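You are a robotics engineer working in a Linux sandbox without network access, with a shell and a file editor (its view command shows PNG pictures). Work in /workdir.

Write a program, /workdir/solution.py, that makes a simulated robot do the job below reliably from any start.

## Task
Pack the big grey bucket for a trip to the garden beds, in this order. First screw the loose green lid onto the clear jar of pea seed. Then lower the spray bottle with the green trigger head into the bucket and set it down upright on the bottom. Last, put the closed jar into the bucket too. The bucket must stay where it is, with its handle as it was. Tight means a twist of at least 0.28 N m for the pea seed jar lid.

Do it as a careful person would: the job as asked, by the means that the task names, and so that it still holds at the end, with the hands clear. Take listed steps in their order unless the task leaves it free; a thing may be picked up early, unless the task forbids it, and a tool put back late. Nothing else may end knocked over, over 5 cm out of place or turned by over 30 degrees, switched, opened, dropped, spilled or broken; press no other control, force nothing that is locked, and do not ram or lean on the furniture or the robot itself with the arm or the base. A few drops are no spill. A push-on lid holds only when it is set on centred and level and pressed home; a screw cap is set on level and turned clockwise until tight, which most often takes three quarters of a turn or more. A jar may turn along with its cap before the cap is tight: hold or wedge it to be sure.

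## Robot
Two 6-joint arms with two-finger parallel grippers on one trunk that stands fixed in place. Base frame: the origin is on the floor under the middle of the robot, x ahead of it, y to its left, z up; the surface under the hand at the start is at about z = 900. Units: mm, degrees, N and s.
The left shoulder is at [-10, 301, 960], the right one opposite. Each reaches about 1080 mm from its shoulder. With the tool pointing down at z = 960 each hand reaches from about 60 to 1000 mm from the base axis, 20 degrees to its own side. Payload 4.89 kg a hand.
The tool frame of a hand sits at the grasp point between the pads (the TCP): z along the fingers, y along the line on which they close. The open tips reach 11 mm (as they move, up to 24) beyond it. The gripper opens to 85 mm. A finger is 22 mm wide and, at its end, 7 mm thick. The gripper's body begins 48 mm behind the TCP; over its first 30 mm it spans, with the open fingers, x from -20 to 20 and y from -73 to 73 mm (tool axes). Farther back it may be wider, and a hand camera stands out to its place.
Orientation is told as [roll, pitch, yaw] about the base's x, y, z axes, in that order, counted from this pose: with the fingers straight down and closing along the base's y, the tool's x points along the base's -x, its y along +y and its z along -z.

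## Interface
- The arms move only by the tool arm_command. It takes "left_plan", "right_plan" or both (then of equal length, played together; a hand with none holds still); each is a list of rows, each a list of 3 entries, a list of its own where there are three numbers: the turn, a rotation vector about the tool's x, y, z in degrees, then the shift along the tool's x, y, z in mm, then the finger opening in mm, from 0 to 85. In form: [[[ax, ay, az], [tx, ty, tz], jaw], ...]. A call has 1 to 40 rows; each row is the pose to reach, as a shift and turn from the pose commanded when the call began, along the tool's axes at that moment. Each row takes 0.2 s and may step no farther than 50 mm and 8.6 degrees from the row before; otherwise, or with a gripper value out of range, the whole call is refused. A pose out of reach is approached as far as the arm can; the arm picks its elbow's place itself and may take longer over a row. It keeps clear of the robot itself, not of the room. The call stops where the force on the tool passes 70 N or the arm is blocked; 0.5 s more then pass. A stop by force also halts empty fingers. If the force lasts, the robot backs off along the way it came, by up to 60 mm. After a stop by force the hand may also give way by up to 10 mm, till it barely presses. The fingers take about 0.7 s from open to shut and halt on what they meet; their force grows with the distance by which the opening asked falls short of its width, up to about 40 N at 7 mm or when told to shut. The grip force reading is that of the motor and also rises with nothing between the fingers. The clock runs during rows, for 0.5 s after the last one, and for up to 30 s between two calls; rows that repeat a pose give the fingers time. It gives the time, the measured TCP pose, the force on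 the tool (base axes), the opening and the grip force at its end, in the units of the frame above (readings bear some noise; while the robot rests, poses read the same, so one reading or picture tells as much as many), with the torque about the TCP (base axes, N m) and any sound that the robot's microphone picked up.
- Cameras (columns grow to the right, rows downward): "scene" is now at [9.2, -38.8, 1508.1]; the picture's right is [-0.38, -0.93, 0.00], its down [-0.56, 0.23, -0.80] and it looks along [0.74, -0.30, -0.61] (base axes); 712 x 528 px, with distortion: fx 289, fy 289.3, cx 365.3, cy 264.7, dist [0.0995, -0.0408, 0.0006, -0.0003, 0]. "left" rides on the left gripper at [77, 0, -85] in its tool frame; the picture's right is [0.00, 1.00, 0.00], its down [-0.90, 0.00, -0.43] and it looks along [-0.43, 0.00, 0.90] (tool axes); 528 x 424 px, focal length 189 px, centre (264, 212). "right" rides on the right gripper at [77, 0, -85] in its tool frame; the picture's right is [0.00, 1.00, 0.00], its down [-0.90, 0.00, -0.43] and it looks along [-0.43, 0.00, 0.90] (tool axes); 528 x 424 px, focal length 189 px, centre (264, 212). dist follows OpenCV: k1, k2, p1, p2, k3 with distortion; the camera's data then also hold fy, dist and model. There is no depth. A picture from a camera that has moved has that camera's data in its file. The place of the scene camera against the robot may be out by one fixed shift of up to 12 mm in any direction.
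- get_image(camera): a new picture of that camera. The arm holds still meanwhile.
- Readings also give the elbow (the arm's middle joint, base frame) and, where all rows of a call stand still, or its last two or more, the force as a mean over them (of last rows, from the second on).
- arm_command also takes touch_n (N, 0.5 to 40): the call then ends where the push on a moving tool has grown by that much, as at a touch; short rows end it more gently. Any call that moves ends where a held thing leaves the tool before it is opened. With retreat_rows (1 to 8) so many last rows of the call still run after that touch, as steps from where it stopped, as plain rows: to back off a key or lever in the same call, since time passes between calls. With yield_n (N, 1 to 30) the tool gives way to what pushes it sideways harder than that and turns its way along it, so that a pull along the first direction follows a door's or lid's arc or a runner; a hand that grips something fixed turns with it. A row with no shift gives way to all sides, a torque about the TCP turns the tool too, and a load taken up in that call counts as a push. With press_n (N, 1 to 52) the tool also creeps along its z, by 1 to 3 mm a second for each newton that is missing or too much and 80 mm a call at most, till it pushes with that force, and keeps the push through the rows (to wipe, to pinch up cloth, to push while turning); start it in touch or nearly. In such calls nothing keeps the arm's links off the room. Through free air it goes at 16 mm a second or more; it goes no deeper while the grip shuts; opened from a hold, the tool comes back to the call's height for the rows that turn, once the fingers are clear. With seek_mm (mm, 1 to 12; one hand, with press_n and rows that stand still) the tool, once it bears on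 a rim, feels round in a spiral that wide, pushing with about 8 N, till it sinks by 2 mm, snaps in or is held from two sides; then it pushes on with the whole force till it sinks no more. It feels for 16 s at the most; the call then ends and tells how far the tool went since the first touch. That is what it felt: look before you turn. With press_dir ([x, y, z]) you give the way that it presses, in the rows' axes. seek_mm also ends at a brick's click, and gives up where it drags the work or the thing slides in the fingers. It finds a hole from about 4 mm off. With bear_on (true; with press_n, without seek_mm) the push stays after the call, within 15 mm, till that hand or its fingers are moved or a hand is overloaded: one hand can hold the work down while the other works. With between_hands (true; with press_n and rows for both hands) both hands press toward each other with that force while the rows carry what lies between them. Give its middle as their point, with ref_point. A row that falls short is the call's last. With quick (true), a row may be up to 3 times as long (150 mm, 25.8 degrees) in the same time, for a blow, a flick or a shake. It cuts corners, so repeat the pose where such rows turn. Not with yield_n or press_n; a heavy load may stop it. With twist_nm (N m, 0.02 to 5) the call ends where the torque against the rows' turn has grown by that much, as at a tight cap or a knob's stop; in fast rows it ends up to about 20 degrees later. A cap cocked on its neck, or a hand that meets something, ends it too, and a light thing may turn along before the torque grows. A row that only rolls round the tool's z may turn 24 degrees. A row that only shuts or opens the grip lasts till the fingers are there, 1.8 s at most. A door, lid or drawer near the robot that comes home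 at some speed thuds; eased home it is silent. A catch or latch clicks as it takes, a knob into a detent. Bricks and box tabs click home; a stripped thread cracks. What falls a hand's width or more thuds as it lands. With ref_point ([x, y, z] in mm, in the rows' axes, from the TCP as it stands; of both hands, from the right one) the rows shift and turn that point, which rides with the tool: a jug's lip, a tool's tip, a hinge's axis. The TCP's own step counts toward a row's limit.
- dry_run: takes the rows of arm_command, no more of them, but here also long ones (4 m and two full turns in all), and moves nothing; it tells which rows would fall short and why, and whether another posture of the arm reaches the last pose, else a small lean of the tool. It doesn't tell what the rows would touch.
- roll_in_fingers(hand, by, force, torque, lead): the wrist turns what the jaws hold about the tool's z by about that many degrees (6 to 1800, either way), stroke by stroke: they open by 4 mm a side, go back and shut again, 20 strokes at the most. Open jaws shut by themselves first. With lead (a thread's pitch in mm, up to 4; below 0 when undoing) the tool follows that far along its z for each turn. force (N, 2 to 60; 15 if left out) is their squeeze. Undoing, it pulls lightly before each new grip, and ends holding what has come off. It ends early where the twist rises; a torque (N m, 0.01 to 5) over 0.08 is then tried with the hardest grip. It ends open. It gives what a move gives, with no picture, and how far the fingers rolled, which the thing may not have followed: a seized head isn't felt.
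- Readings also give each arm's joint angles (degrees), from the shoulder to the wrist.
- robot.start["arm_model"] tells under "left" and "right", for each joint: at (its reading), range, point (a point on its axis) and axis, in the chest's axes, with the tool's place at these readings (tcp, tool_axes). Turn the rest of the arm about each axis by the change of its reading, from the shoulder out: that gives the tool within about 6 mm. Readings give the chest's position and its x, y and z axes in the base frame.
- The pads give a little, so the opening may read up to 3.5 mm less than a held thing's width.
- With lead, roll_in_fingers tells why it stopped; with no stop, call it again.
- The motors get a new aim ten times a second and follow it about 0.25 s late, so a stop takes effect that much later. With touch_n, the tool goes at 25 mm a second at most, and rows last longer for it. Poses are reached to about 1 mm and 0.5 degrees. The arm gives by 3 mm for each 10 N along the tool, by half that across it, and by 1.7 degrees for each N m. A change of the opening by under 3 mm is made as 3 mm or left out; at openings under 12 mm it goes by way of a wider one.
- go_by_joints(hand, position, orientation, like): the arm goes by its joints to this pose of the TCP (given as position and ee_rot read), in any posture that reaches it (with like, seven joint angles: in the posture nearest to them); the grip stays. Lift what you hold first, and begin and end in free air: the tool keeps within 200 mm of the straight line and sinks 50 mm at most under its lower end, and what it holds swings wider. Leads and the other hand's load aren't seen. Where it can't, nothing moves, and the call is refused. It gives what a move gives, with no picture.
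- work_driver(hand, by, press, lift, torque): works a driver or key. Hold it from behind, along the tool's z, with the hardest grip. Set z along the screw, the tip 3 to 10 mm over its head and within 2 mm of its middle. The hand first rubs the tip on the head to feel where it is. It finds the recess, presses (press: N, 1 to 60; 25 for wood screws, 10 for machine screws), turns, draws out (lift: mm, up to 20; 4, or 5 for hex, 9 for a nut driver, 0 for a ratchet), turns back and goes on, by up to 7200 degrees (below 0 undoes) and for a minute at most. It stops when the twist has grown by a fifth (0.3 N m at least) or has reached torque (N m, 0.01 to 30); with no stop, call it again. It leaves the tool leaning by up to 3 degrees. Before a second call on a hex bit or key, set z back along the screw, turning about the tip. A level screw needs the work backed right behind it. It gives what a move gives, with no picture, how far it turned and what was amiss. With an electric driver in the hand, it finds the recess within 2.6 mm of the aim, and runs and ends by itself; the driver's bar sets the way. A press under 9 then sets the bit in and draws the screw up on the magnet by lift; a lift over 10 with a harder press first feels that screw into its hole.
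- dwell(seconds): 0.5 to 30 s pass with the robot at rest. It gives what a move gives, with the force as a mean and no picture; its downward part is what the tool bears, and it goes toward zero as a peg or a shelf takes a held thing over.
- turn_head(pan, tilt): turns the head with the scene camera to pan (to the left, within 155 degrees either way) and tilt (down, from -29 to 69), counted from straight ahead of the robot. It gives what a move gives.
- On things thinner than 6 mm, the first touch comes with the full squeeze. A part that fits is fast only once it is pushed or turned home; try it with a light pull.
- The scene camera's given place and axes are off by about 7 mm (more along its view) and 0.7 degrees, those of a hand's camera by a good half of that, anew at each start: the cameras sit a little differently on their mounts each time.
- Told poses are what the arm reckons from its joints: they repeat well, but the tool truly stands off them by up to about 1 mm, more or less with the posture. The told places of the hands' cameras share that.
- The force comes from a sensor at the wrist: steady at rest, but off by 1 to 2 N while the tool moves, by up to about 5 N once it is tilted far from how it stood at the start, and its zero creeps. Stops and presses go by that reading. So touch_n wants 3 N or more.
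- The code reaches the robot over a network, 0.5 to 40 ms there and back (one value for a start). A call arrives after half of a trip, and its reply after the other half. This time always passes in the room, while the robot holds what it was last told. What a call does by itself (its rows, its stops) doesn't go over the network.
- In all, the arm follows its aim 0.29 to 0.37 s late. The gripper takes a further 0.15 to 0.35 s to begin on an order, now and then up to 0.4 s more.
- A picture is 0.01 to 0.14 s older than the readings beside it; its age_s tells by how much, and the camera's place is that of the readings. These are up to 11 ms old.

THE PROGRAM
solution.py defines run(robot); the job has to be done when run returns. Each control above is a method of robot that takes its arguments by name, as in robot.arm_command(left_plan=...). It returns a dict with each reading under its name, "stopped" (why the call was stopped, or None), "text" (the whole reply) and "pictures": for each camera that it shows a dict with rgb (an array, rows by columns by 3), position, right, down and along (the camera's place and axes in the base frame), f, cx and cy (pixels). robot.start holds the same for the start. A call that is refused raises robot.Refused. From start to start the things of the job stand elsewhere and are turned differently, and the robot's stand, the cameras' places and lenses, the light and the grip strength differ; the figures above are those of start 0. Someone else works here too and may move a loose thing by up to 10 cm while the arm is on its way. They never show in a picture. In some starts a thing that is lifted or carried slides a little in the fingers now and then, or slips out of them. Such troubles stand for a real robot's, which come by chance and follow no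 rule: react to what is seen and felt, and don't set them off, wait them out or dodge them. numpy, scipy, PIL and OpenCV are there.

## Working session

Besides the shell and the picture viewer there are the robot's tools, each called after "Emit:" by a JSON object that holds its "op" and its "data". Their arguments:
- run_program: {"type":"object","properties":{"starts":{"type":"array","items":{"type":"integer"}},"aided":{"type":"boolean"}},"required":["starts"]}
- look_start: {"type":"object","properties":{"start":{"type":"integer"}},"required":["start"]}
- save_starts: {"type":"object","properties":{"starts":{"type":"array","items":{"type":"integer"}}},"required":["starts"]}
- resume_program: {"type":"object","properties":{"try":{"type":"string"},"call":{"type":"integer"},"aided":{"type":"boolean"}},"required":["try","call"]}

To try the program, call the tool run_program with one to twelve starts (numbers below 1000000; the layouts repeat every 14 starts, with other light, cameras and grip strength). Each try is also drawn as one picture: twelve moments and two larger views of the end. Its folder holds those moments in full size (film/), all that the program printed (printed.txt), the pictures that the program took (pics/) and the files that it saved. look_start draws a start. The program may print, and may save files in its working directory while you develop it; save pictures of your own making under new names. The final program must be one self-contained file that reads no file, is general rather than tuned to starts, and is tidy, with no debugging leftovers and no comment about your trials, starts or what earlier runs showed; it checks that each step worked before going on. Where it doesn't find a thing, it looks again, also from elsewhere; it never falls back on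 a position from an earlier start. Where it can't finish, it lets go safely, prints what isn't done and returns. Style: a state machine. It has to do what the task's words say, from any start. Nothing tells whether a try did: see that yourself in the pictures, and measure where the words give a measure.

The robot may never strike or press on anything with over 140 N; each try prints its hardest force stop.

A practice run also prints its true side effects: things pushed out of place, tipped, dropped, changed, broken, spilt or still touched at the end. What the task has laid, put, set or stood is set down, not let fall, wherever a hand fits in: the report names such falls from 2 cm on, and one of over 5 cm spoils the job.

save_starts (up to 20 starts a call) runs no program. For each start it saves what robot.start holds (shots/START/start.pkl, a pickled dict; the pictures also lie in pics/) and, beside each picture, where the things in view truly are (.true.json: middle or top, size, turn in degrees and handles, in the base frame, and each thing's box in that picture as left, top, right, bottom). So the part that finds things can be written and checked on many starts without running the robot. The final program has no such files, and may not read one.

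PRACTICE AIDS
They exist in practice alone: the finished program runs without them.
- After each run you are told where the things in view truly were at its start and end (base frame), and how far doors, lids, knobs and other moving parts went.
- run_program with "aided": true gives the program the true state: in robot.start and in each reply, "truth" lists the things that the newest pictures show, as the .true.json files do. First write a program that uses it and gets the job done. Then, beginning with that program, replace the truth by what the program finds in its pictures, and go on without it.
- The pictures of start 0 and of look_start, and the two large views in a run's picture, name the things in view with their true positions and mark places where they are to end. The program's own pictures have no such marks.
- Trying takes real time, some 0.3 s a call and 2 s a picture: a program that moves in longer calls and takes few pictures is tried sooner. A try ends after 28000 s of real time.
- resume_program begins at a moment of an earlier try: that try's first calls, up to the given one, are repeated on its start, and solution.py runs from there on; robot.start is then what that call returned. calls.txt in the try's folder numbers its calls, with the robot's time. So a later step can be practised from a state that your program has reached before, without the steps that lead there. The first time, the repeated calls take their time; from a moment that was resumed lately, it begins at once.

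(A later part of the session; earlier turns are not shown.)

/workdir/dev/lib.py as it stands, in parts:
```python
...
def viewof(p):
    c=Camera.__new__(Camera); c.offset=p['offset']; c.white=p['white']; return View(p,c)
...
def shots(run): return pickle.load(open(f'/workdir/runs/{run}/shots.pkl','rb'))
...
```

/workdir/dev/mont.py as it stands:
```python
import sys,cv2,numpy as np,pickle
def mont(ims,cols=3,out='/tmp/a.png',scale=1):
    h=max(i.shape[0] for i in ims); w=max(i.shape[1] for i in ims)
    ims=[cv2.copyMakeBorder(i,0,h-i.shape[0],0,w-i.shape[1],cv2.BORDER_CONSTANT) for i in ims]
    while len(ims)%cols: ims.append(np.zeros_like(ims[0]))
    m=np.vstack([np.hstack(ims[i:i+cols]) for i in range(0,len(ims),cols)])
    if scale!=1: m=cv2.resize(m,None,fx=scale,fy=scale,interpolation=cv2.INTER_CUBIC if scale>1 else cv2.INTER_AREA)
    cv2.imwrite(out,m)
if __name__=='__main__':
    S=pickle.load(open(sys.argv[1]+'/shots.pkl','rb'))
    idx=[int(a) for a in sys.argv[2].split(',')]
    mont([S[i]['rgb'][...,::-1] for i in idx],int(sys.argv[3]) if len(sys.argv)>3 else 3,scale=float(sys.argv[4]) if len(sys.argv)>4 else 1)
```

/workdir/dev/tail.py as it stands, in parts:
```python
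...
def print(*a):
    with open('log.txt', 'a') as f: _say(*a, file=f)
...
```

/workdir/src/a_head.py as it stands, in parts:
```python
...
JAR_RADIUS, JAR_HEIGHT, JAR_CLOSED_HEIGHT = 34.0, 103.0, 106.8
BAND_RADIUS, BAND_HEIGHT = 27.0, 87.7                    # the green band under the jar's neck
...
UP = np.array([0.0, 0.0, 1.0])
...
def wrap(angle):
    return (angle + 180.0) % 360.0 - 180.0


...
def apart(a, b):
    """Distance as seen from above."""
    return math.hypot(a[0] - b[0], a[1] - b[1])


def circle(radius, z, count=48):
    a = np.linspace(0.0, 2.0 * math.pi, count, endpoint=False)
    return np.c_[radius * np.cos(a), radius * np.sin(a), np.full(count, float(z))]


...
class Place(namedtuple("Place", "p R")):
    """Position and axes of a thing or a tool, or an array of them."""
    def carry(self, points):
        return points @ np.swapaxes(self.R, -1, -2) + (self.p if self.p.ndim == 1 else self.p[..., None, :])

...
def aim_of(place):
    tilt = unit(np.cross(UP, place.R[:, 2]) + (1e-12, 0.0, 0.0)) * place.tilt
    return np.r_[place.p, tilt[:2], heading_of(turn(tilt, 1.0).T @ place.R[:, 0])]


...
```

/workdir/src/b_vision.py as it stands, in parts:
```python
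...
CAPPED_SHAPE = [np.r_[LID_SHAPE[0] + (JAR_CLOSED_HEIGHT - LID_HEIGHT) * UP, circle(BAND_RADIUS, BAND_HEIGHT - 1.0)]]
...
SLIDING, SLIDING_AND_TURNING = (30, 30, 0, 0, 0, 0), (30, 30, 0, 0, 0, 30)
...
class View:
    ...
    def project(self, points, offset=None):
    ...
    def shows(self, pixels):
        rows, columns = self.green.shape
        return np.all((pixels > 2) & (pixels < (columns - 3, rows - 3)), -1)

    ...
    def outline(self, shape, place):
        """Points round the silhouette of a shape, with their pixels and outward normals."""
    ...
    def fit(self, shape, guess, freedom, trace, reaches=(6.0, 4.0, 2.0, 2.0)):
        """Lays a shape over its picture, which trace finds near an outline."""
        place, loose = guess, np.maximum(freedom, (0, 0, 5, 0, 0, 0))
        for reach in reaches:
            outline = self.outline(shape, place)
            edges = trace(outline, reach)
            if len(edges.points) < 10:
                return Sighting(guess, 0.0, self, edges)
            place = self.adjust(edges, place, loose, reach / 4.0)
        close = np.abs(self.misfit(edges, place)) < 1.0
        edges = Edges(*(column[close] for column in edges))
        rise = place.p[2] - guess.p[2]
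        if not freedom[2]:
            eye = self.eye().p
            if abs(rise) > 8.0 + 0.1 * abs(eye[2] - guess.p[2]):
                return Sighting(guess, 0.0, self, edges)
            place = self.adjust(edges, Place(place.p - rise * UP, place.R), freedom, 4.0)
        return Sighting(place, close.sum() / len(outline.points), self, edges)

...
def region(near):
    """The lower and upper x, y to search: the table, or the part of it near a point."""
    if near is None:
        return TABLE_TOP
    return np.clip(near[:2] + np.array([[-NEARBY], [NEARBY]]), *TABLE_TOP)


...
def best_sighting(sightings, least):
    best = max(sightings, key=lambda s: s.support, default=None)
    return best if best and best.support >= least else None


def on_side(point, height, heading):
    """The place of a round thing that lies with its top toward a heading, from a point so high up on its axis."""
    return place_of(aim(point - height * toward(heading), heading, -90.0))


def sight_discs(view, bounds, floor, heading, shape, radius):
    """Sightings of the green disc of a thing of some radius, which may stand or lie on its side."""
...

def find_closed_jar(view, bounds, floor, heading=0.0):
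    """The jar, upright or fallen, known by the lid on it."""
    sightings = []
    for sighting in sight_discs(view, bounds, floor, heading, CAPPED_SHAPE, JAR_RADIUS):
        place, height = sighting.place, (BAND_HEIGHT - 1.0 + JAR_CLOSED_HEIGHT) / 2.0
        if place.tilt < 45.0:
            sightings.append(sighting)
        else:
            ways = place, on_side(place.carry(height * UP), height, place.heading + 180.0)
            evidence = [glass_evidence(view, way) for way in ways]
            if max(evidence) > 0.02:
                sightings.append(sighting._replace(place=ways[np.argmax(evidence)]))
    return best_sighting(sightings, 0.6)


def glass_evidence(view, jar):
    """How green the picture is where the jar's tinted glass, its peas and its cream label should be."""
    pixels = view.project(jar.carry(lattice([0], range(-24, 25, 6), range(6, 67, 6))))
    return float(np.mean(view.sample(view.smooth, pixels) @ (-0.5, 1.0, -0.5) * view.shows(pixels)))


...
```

```bash
cd /workdir; cat dev/tail.py dev/lib.py dev/fault_topple.py dev/lyingfit.py; grep -n "INJECTED" -A40 runs/031_start163/log.txt | cut -c1-200 | head -90
```

```text
# ===== development harness =====
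import pickle, traceback
np.set_printoptions(suppress=True, linewidth=220, precision=1)
_NAMES = {'pea seed jar': 'jar', 'pea seed jar lid': 'lid', 'plant mister': 'bottle', 'bucket': 'bucket'}
_say = print
def print(*a):
    with open('log.txt', 'a') as f: _say(*a, file=f)
class _Spy:
    def __init__(s, robot):
        s._r = robot; s.start = robot.start; s.Refused = robot.Refused; s.truth = {}; s.shots = []; s.n = 0; s.state = ''; s.job = None; s.last = dict(robot.start)
        s._take(robot.start)
    def _take(s, rep):
        s.last.update(rep); s.fresh = set()
        for t in rep.get('truth') or []:
            if isinstance(t, dict) and t.get('yaw') is not None and t['name'] in _NAMES: s.truth[_NAMES[t['name']]] = t; s.fresh.add(_NAMES[t['name']])
    def __getattr__(s, name):
        f = getattr(s._r, name)
        def g(**kw):
            rep = f(**kw); s.n += 1; s._take(rep)
            if name == 'get_image':
                pic = dict(rep['pictures'][kw['camera']]); j = s.job
                hand = {'left': j.left, 'right': j.right}.get(kw['camera'])
                cam = hand.camera if hand else j.scene
                pic.update(cam=kw['camera'], state=s.state, n=s.n, truth={k: s.truth[k] for k in s.fresh}, offset=cam.offset.copy(), white=cam.white.copy(),
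                           things={k: tuple(v) for k, v in j.things.items()}, readings={k: v for k, v in s.last.items() if k.startswith(('left_', 'right_'))},
                           load=hand and (hand.load.name, tuple(hand.load.grip)), capped=j.capped)
                s.shots.append(pic)
            else:
                known = ('time_s','left_','right_','chest','head pan','left joints','right joints')
                extra = [l[:200] for l in rep['text'].split('\n') if l.strip() and not l.startswith(known)]
                extra = [l[:100] for l in extra]
                if extra: print('   #%d' % s.n, name, extra)
            return rep
        return g
def _true(name):
    t = _S.truth.get(name)
    if not t: return None
    c = np.array(t['centre'], float); h = t['yaw']
    if name == 'bottle': h = wrap(h + 180); c = c - 10 * toward(h)
    return np.r_[c[:2], t['foot_top_z'][0], h, t['tilt']]
def _fmt(x):
    if isinstance(x, Sighting): return f'<{aim_of(x.place)} sup {x.support:.2f}>'
    if isinstance(x, (float, np.floating)): return f'{x:.2f}'
    if isinstance(x, str): return x[:60]
    return str(x)
def NOTE(tag, *a):
    if tag == 'state':
        _S.state = a[0]
        print(f'== {a[0]} #{_S.n} t={_S.last.get("time_s")}')
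    elif tag == 'in hand':
        name, hand, s = a
        if s is None: s = Sighting(hand.load.grip, -1.0, None, None)
        seen = aim_of(hand.tool.then(s.place.inverse()))
        print(f'   [{len(_S.shots)-1}] in hand {name} gap {hand.gap} F {hand.reading("finger_force")} {hand.reading("wrist_force")} believed {hand.aim} seen {seen} sup {s.support:.2f} true {_true(name)}')
    else: print('  ', tag, *map(_fmt, a))
_find = Job.find
def _spied_find(self, name, view, *a, **k):
    s = _find(self, name, view, *a, **k); t = _true(name)
    if s is None: print(f'   [{len(_S.shots)-1}] {name} NOT FOUND true {t}')
    else: print(f'   [{len(_S.shots)-1}] {name} {np.r_[s.place.p[:2], s.place.heading]}{' LYING' if s.place.tilt > 45 else ''} sup {s.support:.2f}', '' if t is None else f'err {np.r_[s.place.carry(51.5 * UP * (name == "jar"))[:2] - t[:2], wrap(s.place.heading - t[3]) if name == "bottle" else 0]}')
    return s
Job.find = _spied_find
def run(robot):
    global _S
    _S = _Spy(robot); job = _S.job = Job(_S)
    try: job.run()
    except Exception: print(traceback.format_exc()[-900:]); _say(_S.state, traceback.format_exc()[-150:])
    pickle.dump(_S.shots, open('shots.pkl', 'wb'))
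import sys,pickle,json,time,glob; sys.path.insert(0,'/workdir/dev')
from mont import mont
for _f in sorted(glob.glob('/workdir/src/*.py')): exec(compile(open(_f).read(),_f,'exec'))
np.set_printoptions(suppress=True,linewidth=200,precision=1)
def start_of(s): return pickle.load(open(f'/workdir/shots/{s}/start.pkl','rb'))
def layout(s):
    T={}
    for f in glob.glob(f'/workdir/shots/{s}/pics/*.true.json'):
        for t in json.load(open(f))['things']:
            if t.get('yaw') is not None: T[t['name']]=t
    b=T['plant mister']; h=b['yaw']+180; c=np.array(b['centre'][:2])-10*toward(h)[:2]
    return dict(jar=standing(*T['pea seed jar']['centre'][:2]),bucket=standing(*T['bucket']['centre'][:2]),bottle=standing(*c,TABLE,wrap(h)))
def viewof(p):
    c=Camera.__new__(Camera); c.offset=p['offset']; c.white=p['white']; return View(p,c)
def toolof(p):
    r=p['readings']; h=p['cam']
    return Place(np.array(r[h+'_position']),Rotation.from_euler('xyz',r[h+'_ee_rot'],degrees=True).as_matrix()@FINGERS_DOWN)
def shots(run): return pickle.load(open(f'/workdir/runs/{run}/shots.pkl','rb'))
def true_bottle(t):
    h=t['yaw']+180; c=np.array(t['centre'])-10*toward(h); return standing(c[0],c[1],t['foot_top_z'][0],h)
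def crop(v,shape,place,edges=None,size=260,half=None,gain=200):
    o=v.outline(shape,place); c=(o.pixels.min(0)+o.pixels.max(0))/2; half=half or max(20,np.ptp(o.pixels,axis=0).max()*0.75); k=size/(2*half)
    M=np.array([[k,0,size/2-k*c[0]],[0,k,size/2-k*c[1]]])
    im=cv2.warpAffine((np.clip(v.rgb[...,::-1]*gain,0,255)).astype(np.uint8),M,(size,size),flags=cv2.INTER_CUBIC)
    for q in o.pixels: cv2.circle(im,tuple(np.round(M@[*q,1]).astype(int)),0,(255,0,255),-1)
    if edges is not None:
        for q in edges.pixels: cv2.circle(im,tuple(np.round(M@[*q,1]).astype(int)),0,(0,255,255),-1)
    return im

_rng = np.random.default_rng(); _done = set()
def _misplace(self, hand, make):
    self.other(hand).park(); jar = self.locate(hand, 'jar').place
    for k in range(400):
        load = GLASS.by(glass_grip(45, 180, 0)); spot = make()
        here = standing(*jar.p, spot[5] + _rng.uniform(-50, 50))
        if min(hand.room_to_take(load, here), hand.room_to_take(load, place_of(spot))) > 12:
            if plan_travel(hand.arm, raised(aim_of(here), 25), raised(spot, 60), load, self.things, 70, False).room > 8: break
    else: print('no injection'); return
    self.things['jar'] = here; self.take(hand, load); self.put(hand, spot); print('INJECTED', spot, apart(spot, self.things['bucket'].p))
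    raise Trouble('INJECTED')
_pack_jar = Job.pack_jar
def pack_jar(self):
    if 'a' not in _done:
        _done.add('a'); p = self.things['jar'].p
        def make():
            h = _rng.uniform(-180, 180); mid = np.array([_rng.uniform(430, 600), p[1] + _rng.uniform(-100, 100), 934.0])
            return aim(mid - 52 * toward(h), h, -90.0)
        _misplace(self, self.right, make)
    return _pack_jar(self)
Job.pack_jar = pack_jar
_take_lid = Job.take_lid
def take_lid(self):
    if 'b' not in _done and _rng.uniform() < 0.4:
        def make():
            a = _rng.uniform(150, 220); return aim(self.things['bucket'].p + _rng.uniform(180, 200) * toward(a), a + 180 + _rng.uniform(-30, 30))
        _done.add('b'); _misplace(self, self.right, make)
    _done.add('b')
    return _take_lid(self)
Job.take_lid = take_lid
exec(open('/workdir/dev/lib.py').read())
ims=[]
for run,idx in (('028_start137',(60,61,62,69,70,71)),('028_start138',(37,38,39,46,47,48))):
    S=shots(run)
    for i in idx:
        v=viewof(S[i]); out=[]
        ss=sight_discs(v,TABLE_TOP,900.,0.,CAPPED_SHAPE,JAR_RADIUS)
        ss=[s for s in ss if apart(s.place.carry(97*UP),S[i]['truth']['jar']['centre'])<120]
        for s in ss:
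            h=96.75; ways=s.place,on_side(s.place.carry(h*UP),h,s.place.heading+180)
            out.append((round(s.place.tilt),round(s.place.heading),round(float(s.support),2),[round(glass_evidence(v,w),3) for w in ways]))
        print(run,i,out)
        if ss:
            s=max(ss,key=lambda s:s.support); ims.append(crop(v,CAPPED_SHAPE,s.place,s.edges,230,26))
        else: ims.append(np.zeros((230,230,3),np.uint8))
cv2.imwrite('/tmp/f.png',np.vstack([np.hstack(ims[:6]),np.hstack(ims[6:])]))
66:INJECTED [ 509.8 -243.3  934.   -90.     1.2   89.2] 302.8387884642578
67:pack_jar: INJECTED
68-== recover #127 t=290.4
69-== survey #132 t=302.7
70-   [37] jar [ 489.9 -240.8   82. ] LYING sup 0.66 err [-15.9   2.2   0. ]
71-== measure #134 t=303.7
72-   [38] bucket [750.1 -88.    0. ] sup 0.85 err [-23.9   0.    0. ]
73-   [39] jar [ 512.9 -243.4   89.2] LYING sup 0.73 err [0.6 0.1 0. ]
74-   [40] bucket [771.6 -90.    0. ] sup 0.80 err [-2.4 -2.   0. ]
75-== pack_jar #140 t=312.0
76-   plan right 14.75 [ 748.8  -32.5 1202.4    8.   -17.3  138.5]
77-   [41] jar [ 512.1 -243.3   89.1] LYING sup 0.74 err [-0.1  0.2  0. ]
78-== shift_jar #143 t=317.9
79-   [42] jar [ 512.6 -243.4   89.1] LYING sup 0.83 err [0.4 0.1 0. ]
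80-   [43] jar NOT FOUND true [ 513. -192.  886.  179.   90.]
81-shift_jar: the jar is not in front of the hand
82-== recover #150 t=331.0
83-== survey #155 t=343.9
84-   [44] jar [ 494.8 -241.3   84.9] LYING sup 0.82 err [-13.6   2.    0. ]
85-== measure #157 t=344.9
86-   [45] bucket [750.1 -87.9   0. ] sup 0.85 err [-23.9   0.1   0. ]
87-   [46] jar [ 512.6 -243.8   89. ] LYING sup 0.77 err [ 0.4 -0.3  0. ]
88-   [47] bucket [771.6 -90.2   0. ] sup 0.81 err [-2.4 -2.2  0. ]
89-== pack_jar #163 t=353.3
90-   plan right 14.84 [ 752.3  -35.  1201.5    7.4  -15.9  138.9]
91-   [48] jar [ 513.2 -243.3   89.5] LYING sup 0.70 err [0.6 0.2 0. ]
92-== shift_jar #166 t=359.4
93-   [49] jar [ 513.  -243.2   89.3] LYING sup 0.87 err [0.6 0.3 0. ]
94-   [50] jar NOT FOUND true [ 513. -192.  886.  179.   90.]
95-shift_jar: the jar is not in front of the hand
96-== recover #173 t=371.9
97-== survey #178 t=384.8
98-   [51] jar [ 492.1 -240.7   83.3] LYING sup 0.75 err [-14.9   2.5   0. ]
99-== measure #180 t=385.8
100-   [52] bucket [750.  -87.9   0. ] sup 0.86 err [-24.    0.1   0. ]
101-   [53] jar [ 512.4 -243.2   88.9] LYING sup 0.79 err [0.4 0.3 0. ]
102-   [54] bucket [771.7 -89.8   0. ] sup 0.83 err [-2.3 -1.8  0. ]
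103-== pack_jar #186 t=394.0
104-   plan right 14.99 [ 757.3  -32.4 1203.5    8.8  -18.9  138.4]
105-   [55] jar [ 512.3 -243.3   89.1] LYING sup 0.77 err [0.1 0.2 0. ]
106-== shift_jar #189 t=399.9
107-   [56] jar [ 511.8 -243.4   88.7] LYING sup 0.84 err [-0.   0.1  0. ]
```

```bash
cd /workdir; cat > dev/showfail.py <<'EOF'
exec(open('/workdir/dev/lib.py').read())
import re
ims=[]
for run in sys.argv[1:]:
    S=shots(run); L=open(f'/workdir/runs/{run}/log.txt').read().split('\n')
    idx=[int(re.search(r'\[(\d+)\]',L[i-1]).group(1)) for i,l in enumerate(L) if 'not in front of the hand' in l]
    for i in idx[:1]:
        p=S[i]; v=viewof(p); place=Place(*p['things']['jar'])
        im=np.ascontiguousarray(p['rgb'][...,::-1]); im=cv2.resize(im,None,fx=1.2,fy=1.2)
        for q in v.outline(CAPPED_SHAPE,place).pixels: cv2.circle(im,tuple(np.round(q*1.2).astype(int)),0,(255,0,255),-1)
        ims.append(im)
        ss=sight_discs(v,region(place.p),900.,place.heading,CAPPED_SHAPE,JAR_RADIUS)
        print(run,i,aim_of(place),[(round(s.place.tilt),round(s.place.heading),round(float(s.support),2)) for s in ss])
        s=v.fit(CAPPED_SHAPE,place,SLIDING_AND_TURNING,v.green_edges); print('   direct',aim_of(s.place),s.support,glass_evidence(v,s.place))
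while len(ims)%3: ims.append(ims[0]*0)
cv2.imwrite('/tmp/f.png',np.vstack([np.hstack(ims[i:i+3]) for i in range(0,len(ims),3)]))
EOF
python dev/showfail.py 031_start156 031_start158 031_start160 031_start161 031_start162 031_start163
```

```text
031_start156 72 [ 629.7  -82.5  934.    32.   -84.1 -159.2] [(90, -159, 0.0)]
   direct [ 630.3  -81.8  934.    32.3  -84.  -159. ] 0.6532258064516129 0.048624166898956205
031_start158 51 [ 594.  -118.3  934.    83.8  -32.8 -111.4] [(90, -111, 0.0), (90, -111, 0.0)]
   direct [ 594.  -118.3  934.    83.8  -32.8 -111.4] 0.0 0.04508067422894516
031_start160 82 [612.4 -26.7 934.  -78.7 -43.7 119. ] [(90, 119, 0.0), (90, 119, 0.0)]
   direct [611.7 -26.8 934.  -78.9 -43.2 118.7] 0.7833333333333333 0.03660486996023342
031_start161 64 [ 499.9 -124.1  934.   -89.6   -8.5   95.4] [(90, 95, 0.0), (90, 95, 0.54)]
   direct [ 502.4 -122.2  934.   -89.4  -10.2   96.5] 0.5573770491803278 0.06301902437751944
031_start162 43 [ 434.7 -175.5  934.   -76.5   47.4   58.2] [(90, 58, 0.0)]
   direct [ 433.7 -175.   934.   -76.    48.2   57.7] 0.5967741935483871 0.058167066839006215
031_start163 43 [ 512.6 -243.4  934.   -90.     1.4   89.1] [(90, 86, 0.45), (90, 87, 0.49)]
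   direct [ 512.6 -243.4  934.   -90.     1.4   89.1] 0.0 0.06376954563187831
```

View /tmp/f.png

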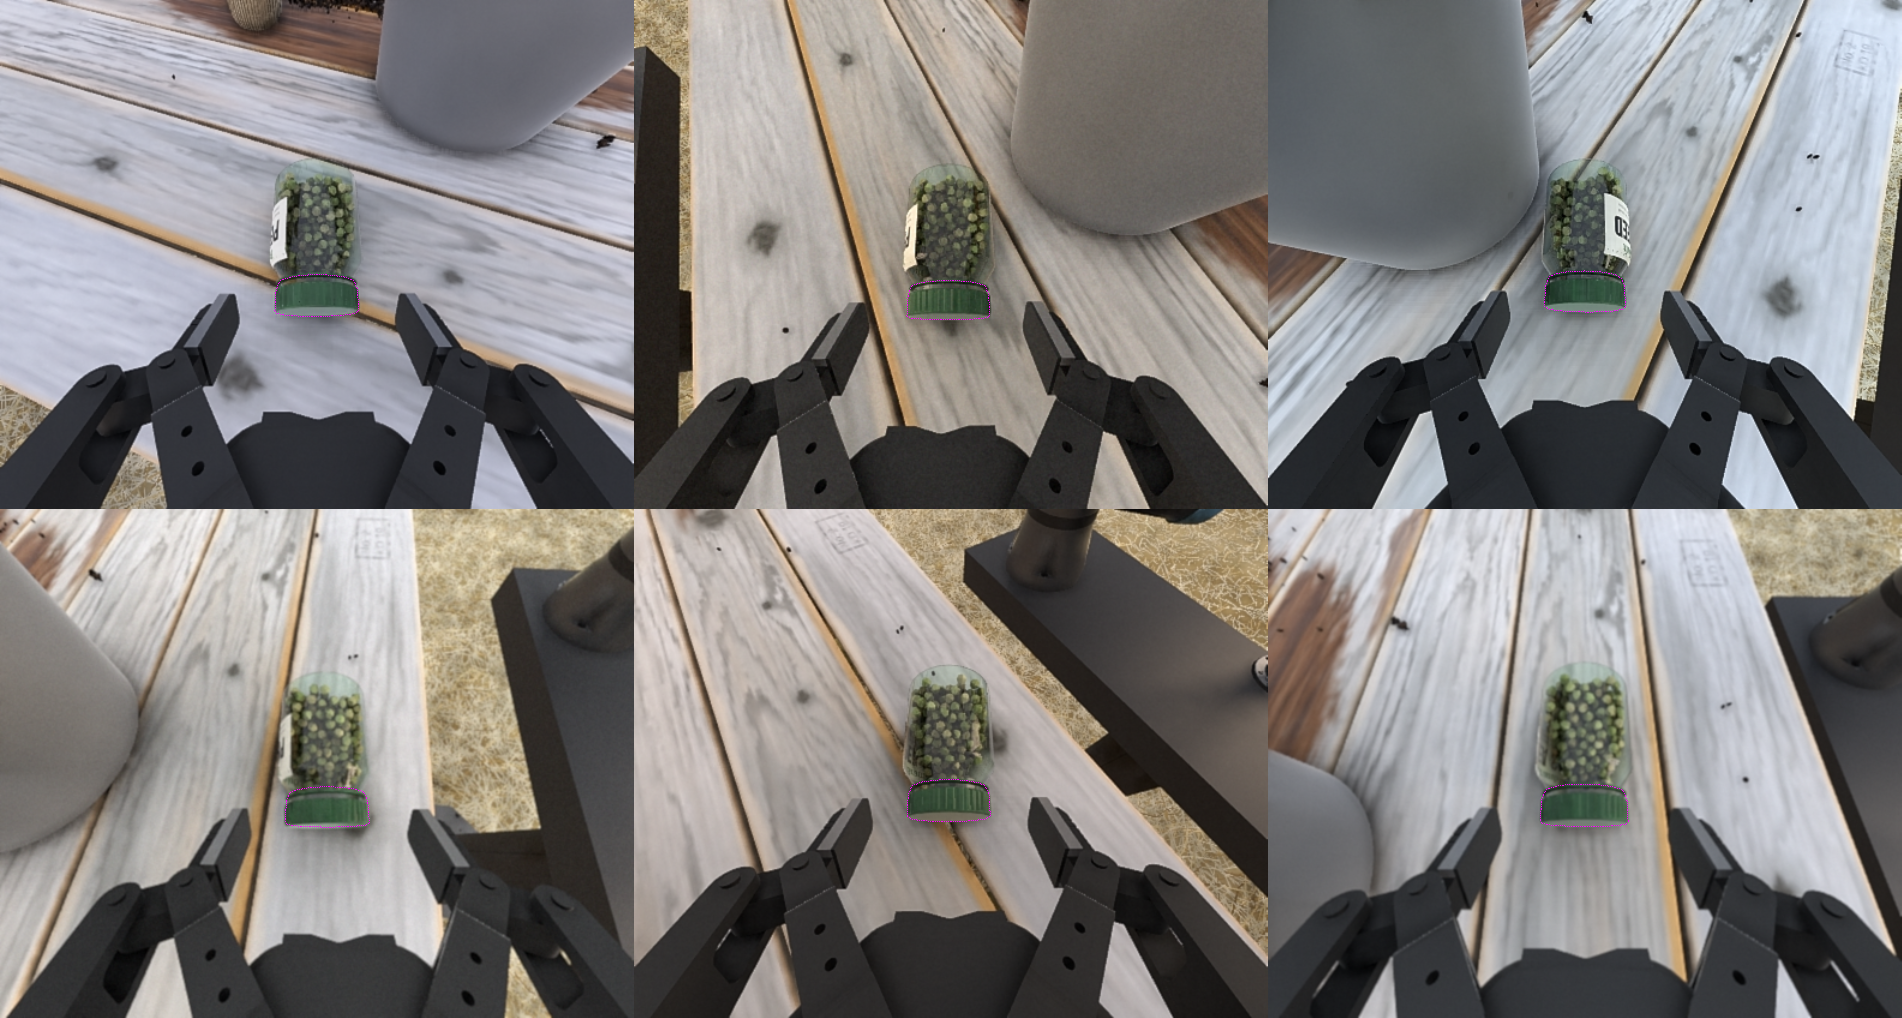

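```bash
cd /workdir; cat > dev/lying2.py <<'EOF'
exec(open('/workdir/dev/lib.py').read())
import os
rows=[]
for run in sorted(glob.glob('/workdir/runs/031_*'))+['/workdir/runs/028_start137','/workdir/runs/028_start138']:
    run=os.path.basename(run); S=shots(run); k=0
    for i,p in enumerate(S):
        t=p['truth'].get('jar')
        if not t or t['tilt']<80 or (p['load'] and p['load'][0]): continue
        k+=1
        if k>14: break
        v=viewof(p); c=np.array(t['centre'])
        if not v.shows(v.project(c)): continue
        known=p['things'].get('jar'); known=known and Place(*known)
        b=region(known and known.p); h=known.heading if known else 0.
        ss=[s for s in sight_discs(v,b,900.,h,CAPPED_SHAPE,JAR_RADIUS) if apart(s.place.carry(97*UP),c)<90]
        s=find_closed_jar(v,b,900.,h)
        print(run,i,p['cam'],p['state'],[round(float(x.support),2) for x in ss], None if s is None else (round(s.place.tilt),(s.place.carry(51.5*UP)-c)[:2], round(wrap(s.place.heading-h)) if known else ''))
EOF
python dev/lying2.py
```

```text
031_start156 66 scene survey [0.96, 0.96] (90, array([ 1.8, -2.8]), '')
031_start156 67 scene measure [0.94, 0.94] (90, array([ 1.6, -0.3]), 4)
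031_start156 68 right measure [0.97, 0.97] (90, array([-1.9,  0.3]), 4)
031_start156 70 right pack_jar [0.93, 0.92] (90, array([-2. ,  0.4]), 0)
031_start156 71 left shift_jar [0.91, 0.89] (90, array([-0.5,  0.2]), -1)
031_start156 72 left shift_jar [0.0] None
031_start156 73 scene survey [0.98, 0.98] (90, array([ 1.9, -3.5]), '')
031_start156 74 scene measure [0.94, 0.92] (90, array([ 2.8, -2.4]), 1)
031_start156 75 right measure [0.95, 0.95] (90, array([-1.9, -0.2]), 5)
031_start156 77 right pack_jar [0.77, 0.76] (90, array([-2. ,  0.2]), 1)
031_start156 78 left shift_jar [0.87, 0.0] (90, array([-0.5,  0.3]), 0)
031_start156 79 left shift_jar [0.0] None
031_start158 45 scene survey [0.81, 0.89] (90, array([ 5.7, 12.5]), '')
031_start158 46 scene measure [0.89, 0.89] (90, array([ 6. , 12.6]), -1)
031_start158 47 right measure [0.95, 0.95] (90, array([0.5, 0.6]), -4)
031_start158 49 right pack_jar [0.97, 0.97] (90, array([0.5, 0.6]), 0)
031_start158 50 right shift_jar [0.85, 0.0] (90, array([0.3, 0.8]), 0)
031_start158 51 right shift_jar [0.0, 0.0] None
031_start158 52 scene survey [0.83] (90, array([ 6.4, 12.7]), '')
031_start158 53 scene measure [0.86, 0.86] (90, array([ 6. , 12.4]), 1)
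031_start158 54 right measure [0.95, 0.95] (90, array([0.1, 0.6]), -3)
031_start158 56 right pack_jar [0.99, 0.99] (90, array([0.4, 0.4]), 0)
031_start158 57 right shift_jar [0.0, 0.0] None
031_start158 58 right shift_jar [0.98, 0.98] (90, array([0. , 0.8]), 0)
031_start159 37 scene survey [0.92, 0.95] (90, array([16.9, -8.3]), '')
031_start159 38 scene measure [0.9, 0.92] (90, array([16.7, -8.4]), 0)
031_start159 39 right measure [0.0] None
031_start159 40 right measure [0.62] (90, array([-0.3, -0.6]), 3)
031_start159 41 right measure [] None
031_start159 42 right pack_jar [0.0] None
031_start159 43 right pack_jar [0.0] None
031_start159 44 right pack_jar [0.9, 0.88] (90, array([-0.7, -0.3]), 0)
031_start159 45 right shift_jar [0.91, 0.0] (90, array([-0.8, -0.3]), 0)
031_start159 46 right shift_jar [0.66, 0.65] (90, array([-0.7, -0.3]), 0)
031_start160 76 scene survey [0.9, 0.86] (90, array([-20.3, -11.7]), '')
031_start160 77 scene measure [0.94, 0.92] (90, array([-20.1, -11.8]), 0)
031_start160 78 right measure [0.91, 0.91] (90, array([0.9, 0.2]), -1)
031_start160 79 right measure [0.0] None
031_start160 80 right pack_jar [0.61, 0.8] (90, array([0.6, 0.7]), 0)
031_start160 81 right shift_jar [0.88, 0.89] (90, array([0.3, 0.4]), 0)
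031_start160 82 right shift_jar [0.0, 0.0] None
031_start160 83 scene survey [0.94, 0.94] (90, array([-20.5, -11.7]), '')
031_start160 84 scene measure [0.96, 0.94] (90, array([-20.1, -11.9]), -1)
031_start160 85 right measure [0.92, 0.92] (90, array([0.5, 0.5]), -1)
031_start160 86 right measure [0.0] None
031_start160 87 right pack_jar [0.57, 0.78] (90, array([0.2, 0.5]), 0)
031_start160 88 right shift_jar [0.87, 0.87] (90, array([0.8, 0.6]), 1)
031_start160 89 right shift_jar [0.68, 0.69] (90, array([-0.2,  0.5]), -1)
031_start161 56 scene survey [0.8, 0.85] (90, array([-18.2,   0.7]), '')
031_start161 57 scene measure [0.8, 0.78] (90, array([-16.5,  -0.2]), 2)
031_start161 58 right measure [0.68, 0.73] (90, array([1.2, 0.7]), 10)
031_start161 60 right pack_jar [0.73] (90, array([1.8, 0.9]), 0)
031_start161 61 right shift_jar [0.0, 0.0] None
031_start161 62 right shift_jar [0.0] None
031_start161 63 right shift_jar [0.66, 0.58] (90, array([-1.9, -1.8]), -5)
031_start161 64 right shift_jar [0.0, 0.54] None
031_start161 65 scene survey [0.9, 0.9] (90, array([-19.1,   0.8]), '')
031_start161 66 scene measure [0.85, 0.8] (90, array([-17.4,   0.3]), 3)
031_start161 67 right measure [0.7] (90, array([1.8, 1. ]), 11)
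031_start161 69 right pack_jar [0.67] (90, array([2.2, 0.9]), 0)
031_start162 37 scene survey [0.81, 0.83] (90, array([-12.5,   8.3]), '')
031_start162 38 scene measure [0.81, 0.81] (90, array([-12. ,   8.2]), 0)
031_start162 39 right measure [0.81, 0.81] (90, array([-1. ,  0.1]), 0)
031_start162 41 right pack_jar [0.81, 0.8] (90, array([-1.1,  0.2]), 0)
031_start162 42 right shift_jar [0.85, 0.84] (90, array([-1.2,  0.3]), 0)
031_start162 43 right shift_jar [0.0] None
031_start162 44 scene survey [0.84, 0.79] (90, array([-12.2,   8.2]), '')
031_start162 45 scene measure [0.83, 0.76] (90, array([-11.9,   8.1]), 1)
031_start162 46 right measure [0.74, 0.74] (90, array([-1.3, -0. ]), 0)
031_start162 48 right pack_jar [0.86, 0.86] (90, array([-0.9,  0.1]), 0)
031_start162 49 right shift_jar [0.91, 0.9] (90, array([-0.9,  0.1]), 0)
031_start162 50 right shift_jar [0.0] None
031_start163 37 scene survey [0.21, 0.63, 0.66] (90, array([-15.9,   2.2]), '')
031_start163 38 scene measure [0.3, 0.66, 0.7] (90, array([-15.3,   2.4]), 1)
031_start163 39 right measure [0.73, 0.73] (90, array([0.6, 0.1]), 7)
031_start163 41 right pack_jar [0.74] (90, array([-0.1,  0.2]), 0)
031_start163 42 right shift_jar [0.83, 0.0] (90, array([0.4, 0.1]), 0)
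031_start163 43 right shift_jar [0.45, 0.49] None
031_start163 44 scene survey [0.3, 0.82, 0.77] (90, array([-13.6,   2. ]), '')
031_start163 45 scene measure [0.24, 0.67, 0.65] (90, array([-14.6,   2.4]), -2)
031_start163 46 right measure [0.77, 0.77] (90, array([ 0.4, -0.3]), 4)
031_start163 48 right pack_jar [0.7] (90, array([0.6, 0.2]), 1)
031_start163 49 right shift_jar [0.87, 0.0] (90, array([0.6, 0.3]), 0)
031_start163 50 right shift_jar [0.0, 0.45] None
028_start137 60 scene survey [0.61] (90, array([-10.3, -19.1]), '')
028_start137 61 scene survey [0.57, 0.47] None
028_start137 62 scene survey [0.82, 0.84] (90, array([-5.5, -9.7]), '')
028_start137 68 right survey [] None
028_start137 69 scene survey [0.55, 0.53] None
028_start137 70 scene survey [0.64, 0.64] (90, array([-12.4, -18.5]), '')
028_start137 71 scene survey [0.73] (90, array([-4.2, -9.9]), '')
028_start138 37 scene survey [0.0, 0.92, 0.92] (90, array([ 3.5, -2. ]), '')
028_start138 38 scene survey [0.0, 0.91, 0.93] (90, array([ 4.3, -5.1]), '')
028_start138 39 scene survey [0.0, 0.92] (90, array([-5.8, -1.3]), '')
028_start138 44 right survey [] None
028_start138 45 right survey [] None
028_start138 46 scene survey [0.0, 0.96, 0.96] (90, array([ 2.6, -2.1]), '')
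028_start138 47 scene survey [0.35, 0.84] (90, array([ 3.9, -5.3]), '')
028_start138 48 scene survey [0.0, 0.92, 0.94] (90, array([-5.9, -1.2]), '')
```

```bash
cd /workdir; cp -r src src_v31; python - <<'EOF'
p='/workdir/src/b_vision.py'; s=open(p).read()
s=s.replace("""        place, loose = guess, np.maximum(freedom, (0, 0, 5, 0, 0, 0))
""","""        place, loose = guess, np.maximum(freedom, (0, 0, 5 if guess.tilt < 45.0 else 0, 0, 0, 0))
""")
open(p,'w').write(s)
EOF
python dev/lying2.py
```

```text
031_start156 66 scene survey [0.85, 0.94] (90, array([ 1.7, -2.5]), '')
031_start156 67 scene measure [0.92, 0.88] (90, array([ 3.1, -2.7]), 0)
031_start156 68 right measure [0.92, 0.92] (90, array([-2. ,  0.4]), 4)
031_start156 70 right pack_jar [0.88, 0.88] (90, array([-2. ,  0.3]), 0)
031_start156 71 left shift_jar [0.87, 0.86] (90, array([-0.4,  0.2]), -1)
031_start156 72 left shift_jar [0.65] (90, array([0.4, 0.5]), 0)
031_start156 73 scene survey [0.92, 0.92] (90, array([ 2.2, -3.8]), '')
031_start156 74 scene measure [0.92, 0.9] (90, array([ 2. , -1.3]), 3)
031_start156 75 right measure [0.93, 0.93] (90, array([-2. , -0.1]), 5)
031_start156 77 right pack_jar [0.78, 0.78] (90, array([-2. ,  0.3]), 1)
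031_start156 78 left shift_jar [0.87, 0.87] (90, array([-0.5,  0.3]), 0)
031_start156 79 left shift_jar [0.63] (90, array([1.1, 0. ]), -1)
031_start158 45 scene survey [0.81, 0.89] (90, array([ 6.4, 12.4]), '')
031_start158 46 scene measure [0.86, 0.83] (90, array([ 7.3, 12.5]), -2)
031_start158 47 right measure [0.91, 0.91] (90, array([0.4, 0.5]), -4)
031_start158 49 right pack_jar [0.95, 0.94] (90, array([0.4, 0.6]), 0)
031_start158 50 right shift_jar [0.88, 0.53] (90, array([0.2, 0.8]), 0)
031_start158 51 right shift_jar [0.53, 0.52] None
031_start158 52 scene survey [0.92] (90, array([ 5.5, 12.5]), '')
031_start158 53 scene measure [0.92, 0.89] (90, array([ 5.9, 12.6]), 1)
031_start158 54 right measure [0.94, 0.92] (90, array([0.2, 0.6]), -3)
031_start158 56 right pack_jar [0.95, 0.95] (90, array([0.3, 0.4]), 0)
031_start158 57 right shift_jar [0.89, 0.87] (90, array([-0.2,  0.9]), 0)
031_start158 58 right shift_jar [0.94, 0.94] (90, array([-0.1,  0.8]), 0)
031_start159 37 scene survey [0.9, 0.93] (90, array([17.1, -8.4]), '')
031_start159 38 scene measure [0.95, 0.93] (90, array([17.3, -8.4]), 0)
031_start159 39 right measure [0.71] (90, array([-1.3, -0.7]), 2)
031_start159 40 right measure [0.62] (90, array([-0.3, -0.6]), 3)
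031_start159 41 right measure [] None
031_start159 42 right pack_jar [0.47] None
031_start159 43 right pack_jar [0.64] (90, array([-0.4, -0.3]), 0)
031_start159 44 right pack_jar [0.9, 0.89] (90, array([-0.7, -0.3]), 0)
031_start159 45 right shift_jar [0.93, 0.53] (90, array([-0.9, -0.4]), 0)
031_start159 46 right shift_jar [0.67, 0.67] (90, array([-0.6, -0.2]), 0)
031_start160 76 scene survey [0.9, 0.9] (90, array([-20.4, -11.7]), '')
031_start160 77 scene measure [0.92, 0.92] (90, array([-20. , -11.8]), 0)
031_start160 78 right measure [0.9, 0.9] (90, array([0.9, 0.2]), -1)
031_start160 79 right measure [0.49] None
031_start160 80 right pack_jar [0.83, 0.82] (90, array([0.6, 0.7]), 0)
031_start160 81 right shift_jar [0.86, 0.86] (90, array([0.4, 0.4]), 0)
031_start160 82 right shift_jar [0.78, 0.78] (90, array([0.1, 0.4]), 0)
031_start160 83 scene survey [0.92, 0.92] (90, array([-20.9, -11.6]), '')
031_start160 84 scene measure [0.94, 0.94] (90, array([-19.8, -11.8]), 0)
031_start160 85 right measure [0.91, 0.91] (90, array([0.6, 0.6]), -1)
031_start160 86 right measure [0.48] None
031_start160 87 right pack_jar [0.79, 0.79] (90, array([0.2, 0.5]), 0)
031_start160 88 right shift_jar [0.89, 0.89] (90, array([0.8, 0.5]), 1)
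031_start160 89 right shift_jar [0.71, 0.68] (90, array([-0.3,  0.4]), -1)
031_start161 56 scene survey [0.83, 0.83] (90, array([-17. ,   0.2]), '')
031_start161 57 scene measure [0.8, 0.78] (90, array([-17.4,   0.2]), 1)
031_start161 58 right measure [0.53, 0.51] None
031_start161 60 right pack_jar [0.63] (90, array([-0.7, -0.7]), -4)
031_start161 61 right shift_jar [0.83, 0.85] (90, array([-1.1, -0.5]), -4)
031_start161 62 right shift_jar [0.65] (90, array([-1. , -0.7]), -4)
031_start161 63 right shift_jar [0.55, 0.56] None
031_start161 64 right shift_jar [0.6, 0.58] (90, array([-0.1,  0.1]), 2)
031_start161 65 scene survey [0.8, 0.85] (90, array([-19. ,   0.9]), '')
031_start161 66 scene measure [0.8, 0.83] (90, array([-16.9,   0.1]), 3)
031_start161 67 right measure [0.65] (90, array([-1.1, -0.6]), 8)
031_start161 69 right pack_jar [0.64] (90, array([-0.7, -0.7]), -4)
031_start162 37 scene survey [0.79, 0.81] (90, array([-12.4,   8.3]), '')
031_start162 38 scene measure [0.81, 0.81] (90, array([-12.1,   8.2]), 0)
031_start162 39 right measure [0.82, 0.82] (90, array([-1. ,  0.1]), 0)
031_start162 41 right pack_jar [0.79, 0.79] (90, array([-1. ,  0.3]), 0)
031_start162 42 right shift_jar [0.84, 0.84] (90, array([-1.2,  0.3]), 0)
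031_start162 43 right shift_jar [0.59] None
031_start162 44 scene survey [0.84, 0.84] (90, array([-12.1,   8.2]), '')
031_start162 45 scene measure [0.84, 0.84] (90, array([-11.8,   8.1]), 0)
031_start162 46 right measure [0.74, 0.74] (90, array([-1.3, -0. ]), 0)
031_start162 48 right pack_jar [0.86, 0.86] (90, array([-0.9,  0.1]), 0)
031_start162 49 right shift_jar [0.9, 0.9] (90, array([-0.9,  0.1]), 0)
031_start162 50 right shift_jar [0.58] None
031_start163 37 scene survey [0.21, 0.6, 0.6] (90, array([-17.8,   2.3]), '')
031_start163 38 scene measure [0.3, 0.6, 0.64] (90, array([-16. ,   2.2]), 2)
031_start163 39 right measure [0.74, 0.74] (90, array([0.5, 0.1]), 7)
031_start163 41 right pack_jar [0.72] (90, array([-0.2,  0.1]), 0)
031_start163 42 right shift_jar [0.85, 0.48] (90, array([0.4, 0.1]), 0)
031_start163 43 right shift_jar [0.48, 0.41] None
031_start163 44 scene survey [0.3, 0.67, 0.7] (90, array([-14.8,   2. ]), '')
031_start163 45 scene measure [0.24, 0.62, 0.67] (90, array([-16.9,   2.7]), -2)
031_start163 46 right measure [0.76, 0.76] (90, array([ 0.5, -0.3]), 4)
031_start163 48 right pack_jar [0.7] (90, array([0.5, 0.2]), 0)
031_start163 49 right shift_jar [0.88, 0.47] (90, array([0.7, 0.3]), 0)
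031_start163 50 right shift_jar [0.45, 0.41] None
028_start137 60 scene survey [0.61] (90, array([-10.4, -19.1]), '')
028_start137 61 scene survey [0.49, 0.47] None
028_start137 62 scene survey [0.83, 0.81] (90, array([-4. , -9.6]), '')
028_start137 68 right survey [] None
028_start137 69 scene survey [0.53, 0.53] None
028_start137 70 scene survey [0.64, 0.65] (90, array([-12.4, -18.6]), '')
028_start137 71 scene survey [0.73] (90, array([-4.1, -9.8]), '')
028_start138 37 scene survey [0.0, 0.92, 0.94] (90, array([ 3.8, -1.7]), '')
028_start138 38 scene survey [0.0, 0.91, 0.91] (90, array([ 4.2, -5.1]), '')
028_start138 39 scene survey [0.0, 0.94] (90, array([-5.4, -1.2]), '')
028_start138 44 right survey [] None
028_start138 45 right survey [] None
028_start138 46 scene survey [0.0, 0.96, 0.96] (90, array([ 2.6, -2.1]), '')
028_start138 47 scene survey [0.35, 0.89] (90, array([ 4.6, -5.1]), '')
028_start138 48 scene survey [0.0, 0.92, 0.92] (90, array([-5.4, -1.1]), '')
```

```bash
cd /workdir; python - <<'EOF'
p='/workdir/src/b_vision.py'; s=open(p).read()
old=s[s.index("def find_closed_jar"):s.index("def glass_evidence")]
new='''def find_closed_jar(view, bounds, floor, heading=0.0):
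    """The jar, upright or fallen, known by the lid on it. A fallen jar's lid may lose its top to the sheen."""
    upright, fallen = [], []
    for sighting in sight_discs(view, bounds, floor, heading, CAPPED_SHAPE, JAR_RADIUS):
        place, height = sighting.place, (BAND_HEIGHT - 1.0 + JAR_CLOSED_HEIGHT) / 2.0
        if place.tilt < 45.0:
            upright.append(sighting)
        else:
            ways = place, on_side(place.carry(height * UP), height, place.heading + 180.0)
            evidence = [glass_evidence(view, way) for way in ways]
            if max(evidence) > 0.02:
                fallen.append(sighting._replace(place=ways[np.argmax(evidence)]))
    return best_sighting(upright + fallen, 0.6) or best_sighting(fallen, 0.35)


'''
s=s.replace(old,new); open(p,'w').write(s)
EOF
python dev/lying2.py | grep None; cat dev/regress.py; ls runs | sed 's/_start.*//' | uniq -c | tr '\n' ' '
```

```text
031_start159 41 right measure [] None
028_start137 68 right survey [] None
028_start138 44 right survey [] None
028_start138 45 right survey [] None
"""Old against new finders for lid and closed jar on the recorded pictures."""
import sys,glob,pickle,re
def load(d):
    g={}
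    for f in sorted(glob.glob(f'/workdir/{d}/*.py')): exec(compile(open(f).read(),f,'exec'),g)
    return g
O,N=load('src_v28'),load('src'); np=N['np']; np.set_printoptions(suppress=True,precision=1,linewidth=200)
def view(G,p):
    c=G['Camera'].__new__(G['Camera']); c.offset=p['offset']; c.white=p['white']; return G['View'](p,c)
runs=sorted(sum((glob.glob(f'/workdir/runs/{r}_start*/shots.pkl') for r in sys.argv[2:]),[]))[int(sys.argv[1])::2]
tot=0
for f in runs:
    S=pickle.load(open(f,'rb')); log=open(f.replace('shots.pkl','log.txt')).read().split('\n'); capped=False
    for l in log:
        if l.startswith('== screw_lid'): capped=True
        m=re.match(r'\s+\[(\d+)\] (lid|jar) ',l)
        if not m or (m[2]=='jar' and not capped): continue
        p=S[int(m[1])]; name=m[2]; res=[]
        for G in (O,N):
            k=p['things'].get(name); k=k and G['Place'](*k); v=view(G,p)
            if not k and 'bottle' in p['things']: v=v.without(G['HEAD_SHAPE'],G['Place'](*p['things']['bottle']))
            inb=k and 'bucket' in p['things'] and G['apart'](k.p,p['things']['bucket'][0])<101
            res.append(G['find_lid' if name=='lid' else 'find_closed_jar'](v,G['region'](k and k.p),904. if inb else 900.,k.heading if k else 0.))
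        o,n=res; tot+=1
        if (o is None)!=(n is None) or (o and (np.abs(o.place.p-n.place.p).max()>0.7 or abs(o.place.tilt-n.place.tilt)>1)):
            t=p['truth'].get(name)
            print(f.split('/')[-2],m[1],p['cam'],p['state'],name,*[s and (N['aim_of'](s.place)[[0,1,2,5]],round(s.place.tilt),round(float(s.support),2)) for s in res],t and (t['centre'],t['tilt']),flush=True)
print(tot,'pictures')
      1 002       1 003       1 004       1 005       8 008       1 009       1 010       6 011       1 012       1 013       3 014      12 015       1 016      12 017       1 018       1 019      12 020       3 021       6 022      12 023      12 024      12 025      12 026       4 027      12 028       6 029       8 030       8 031 
```

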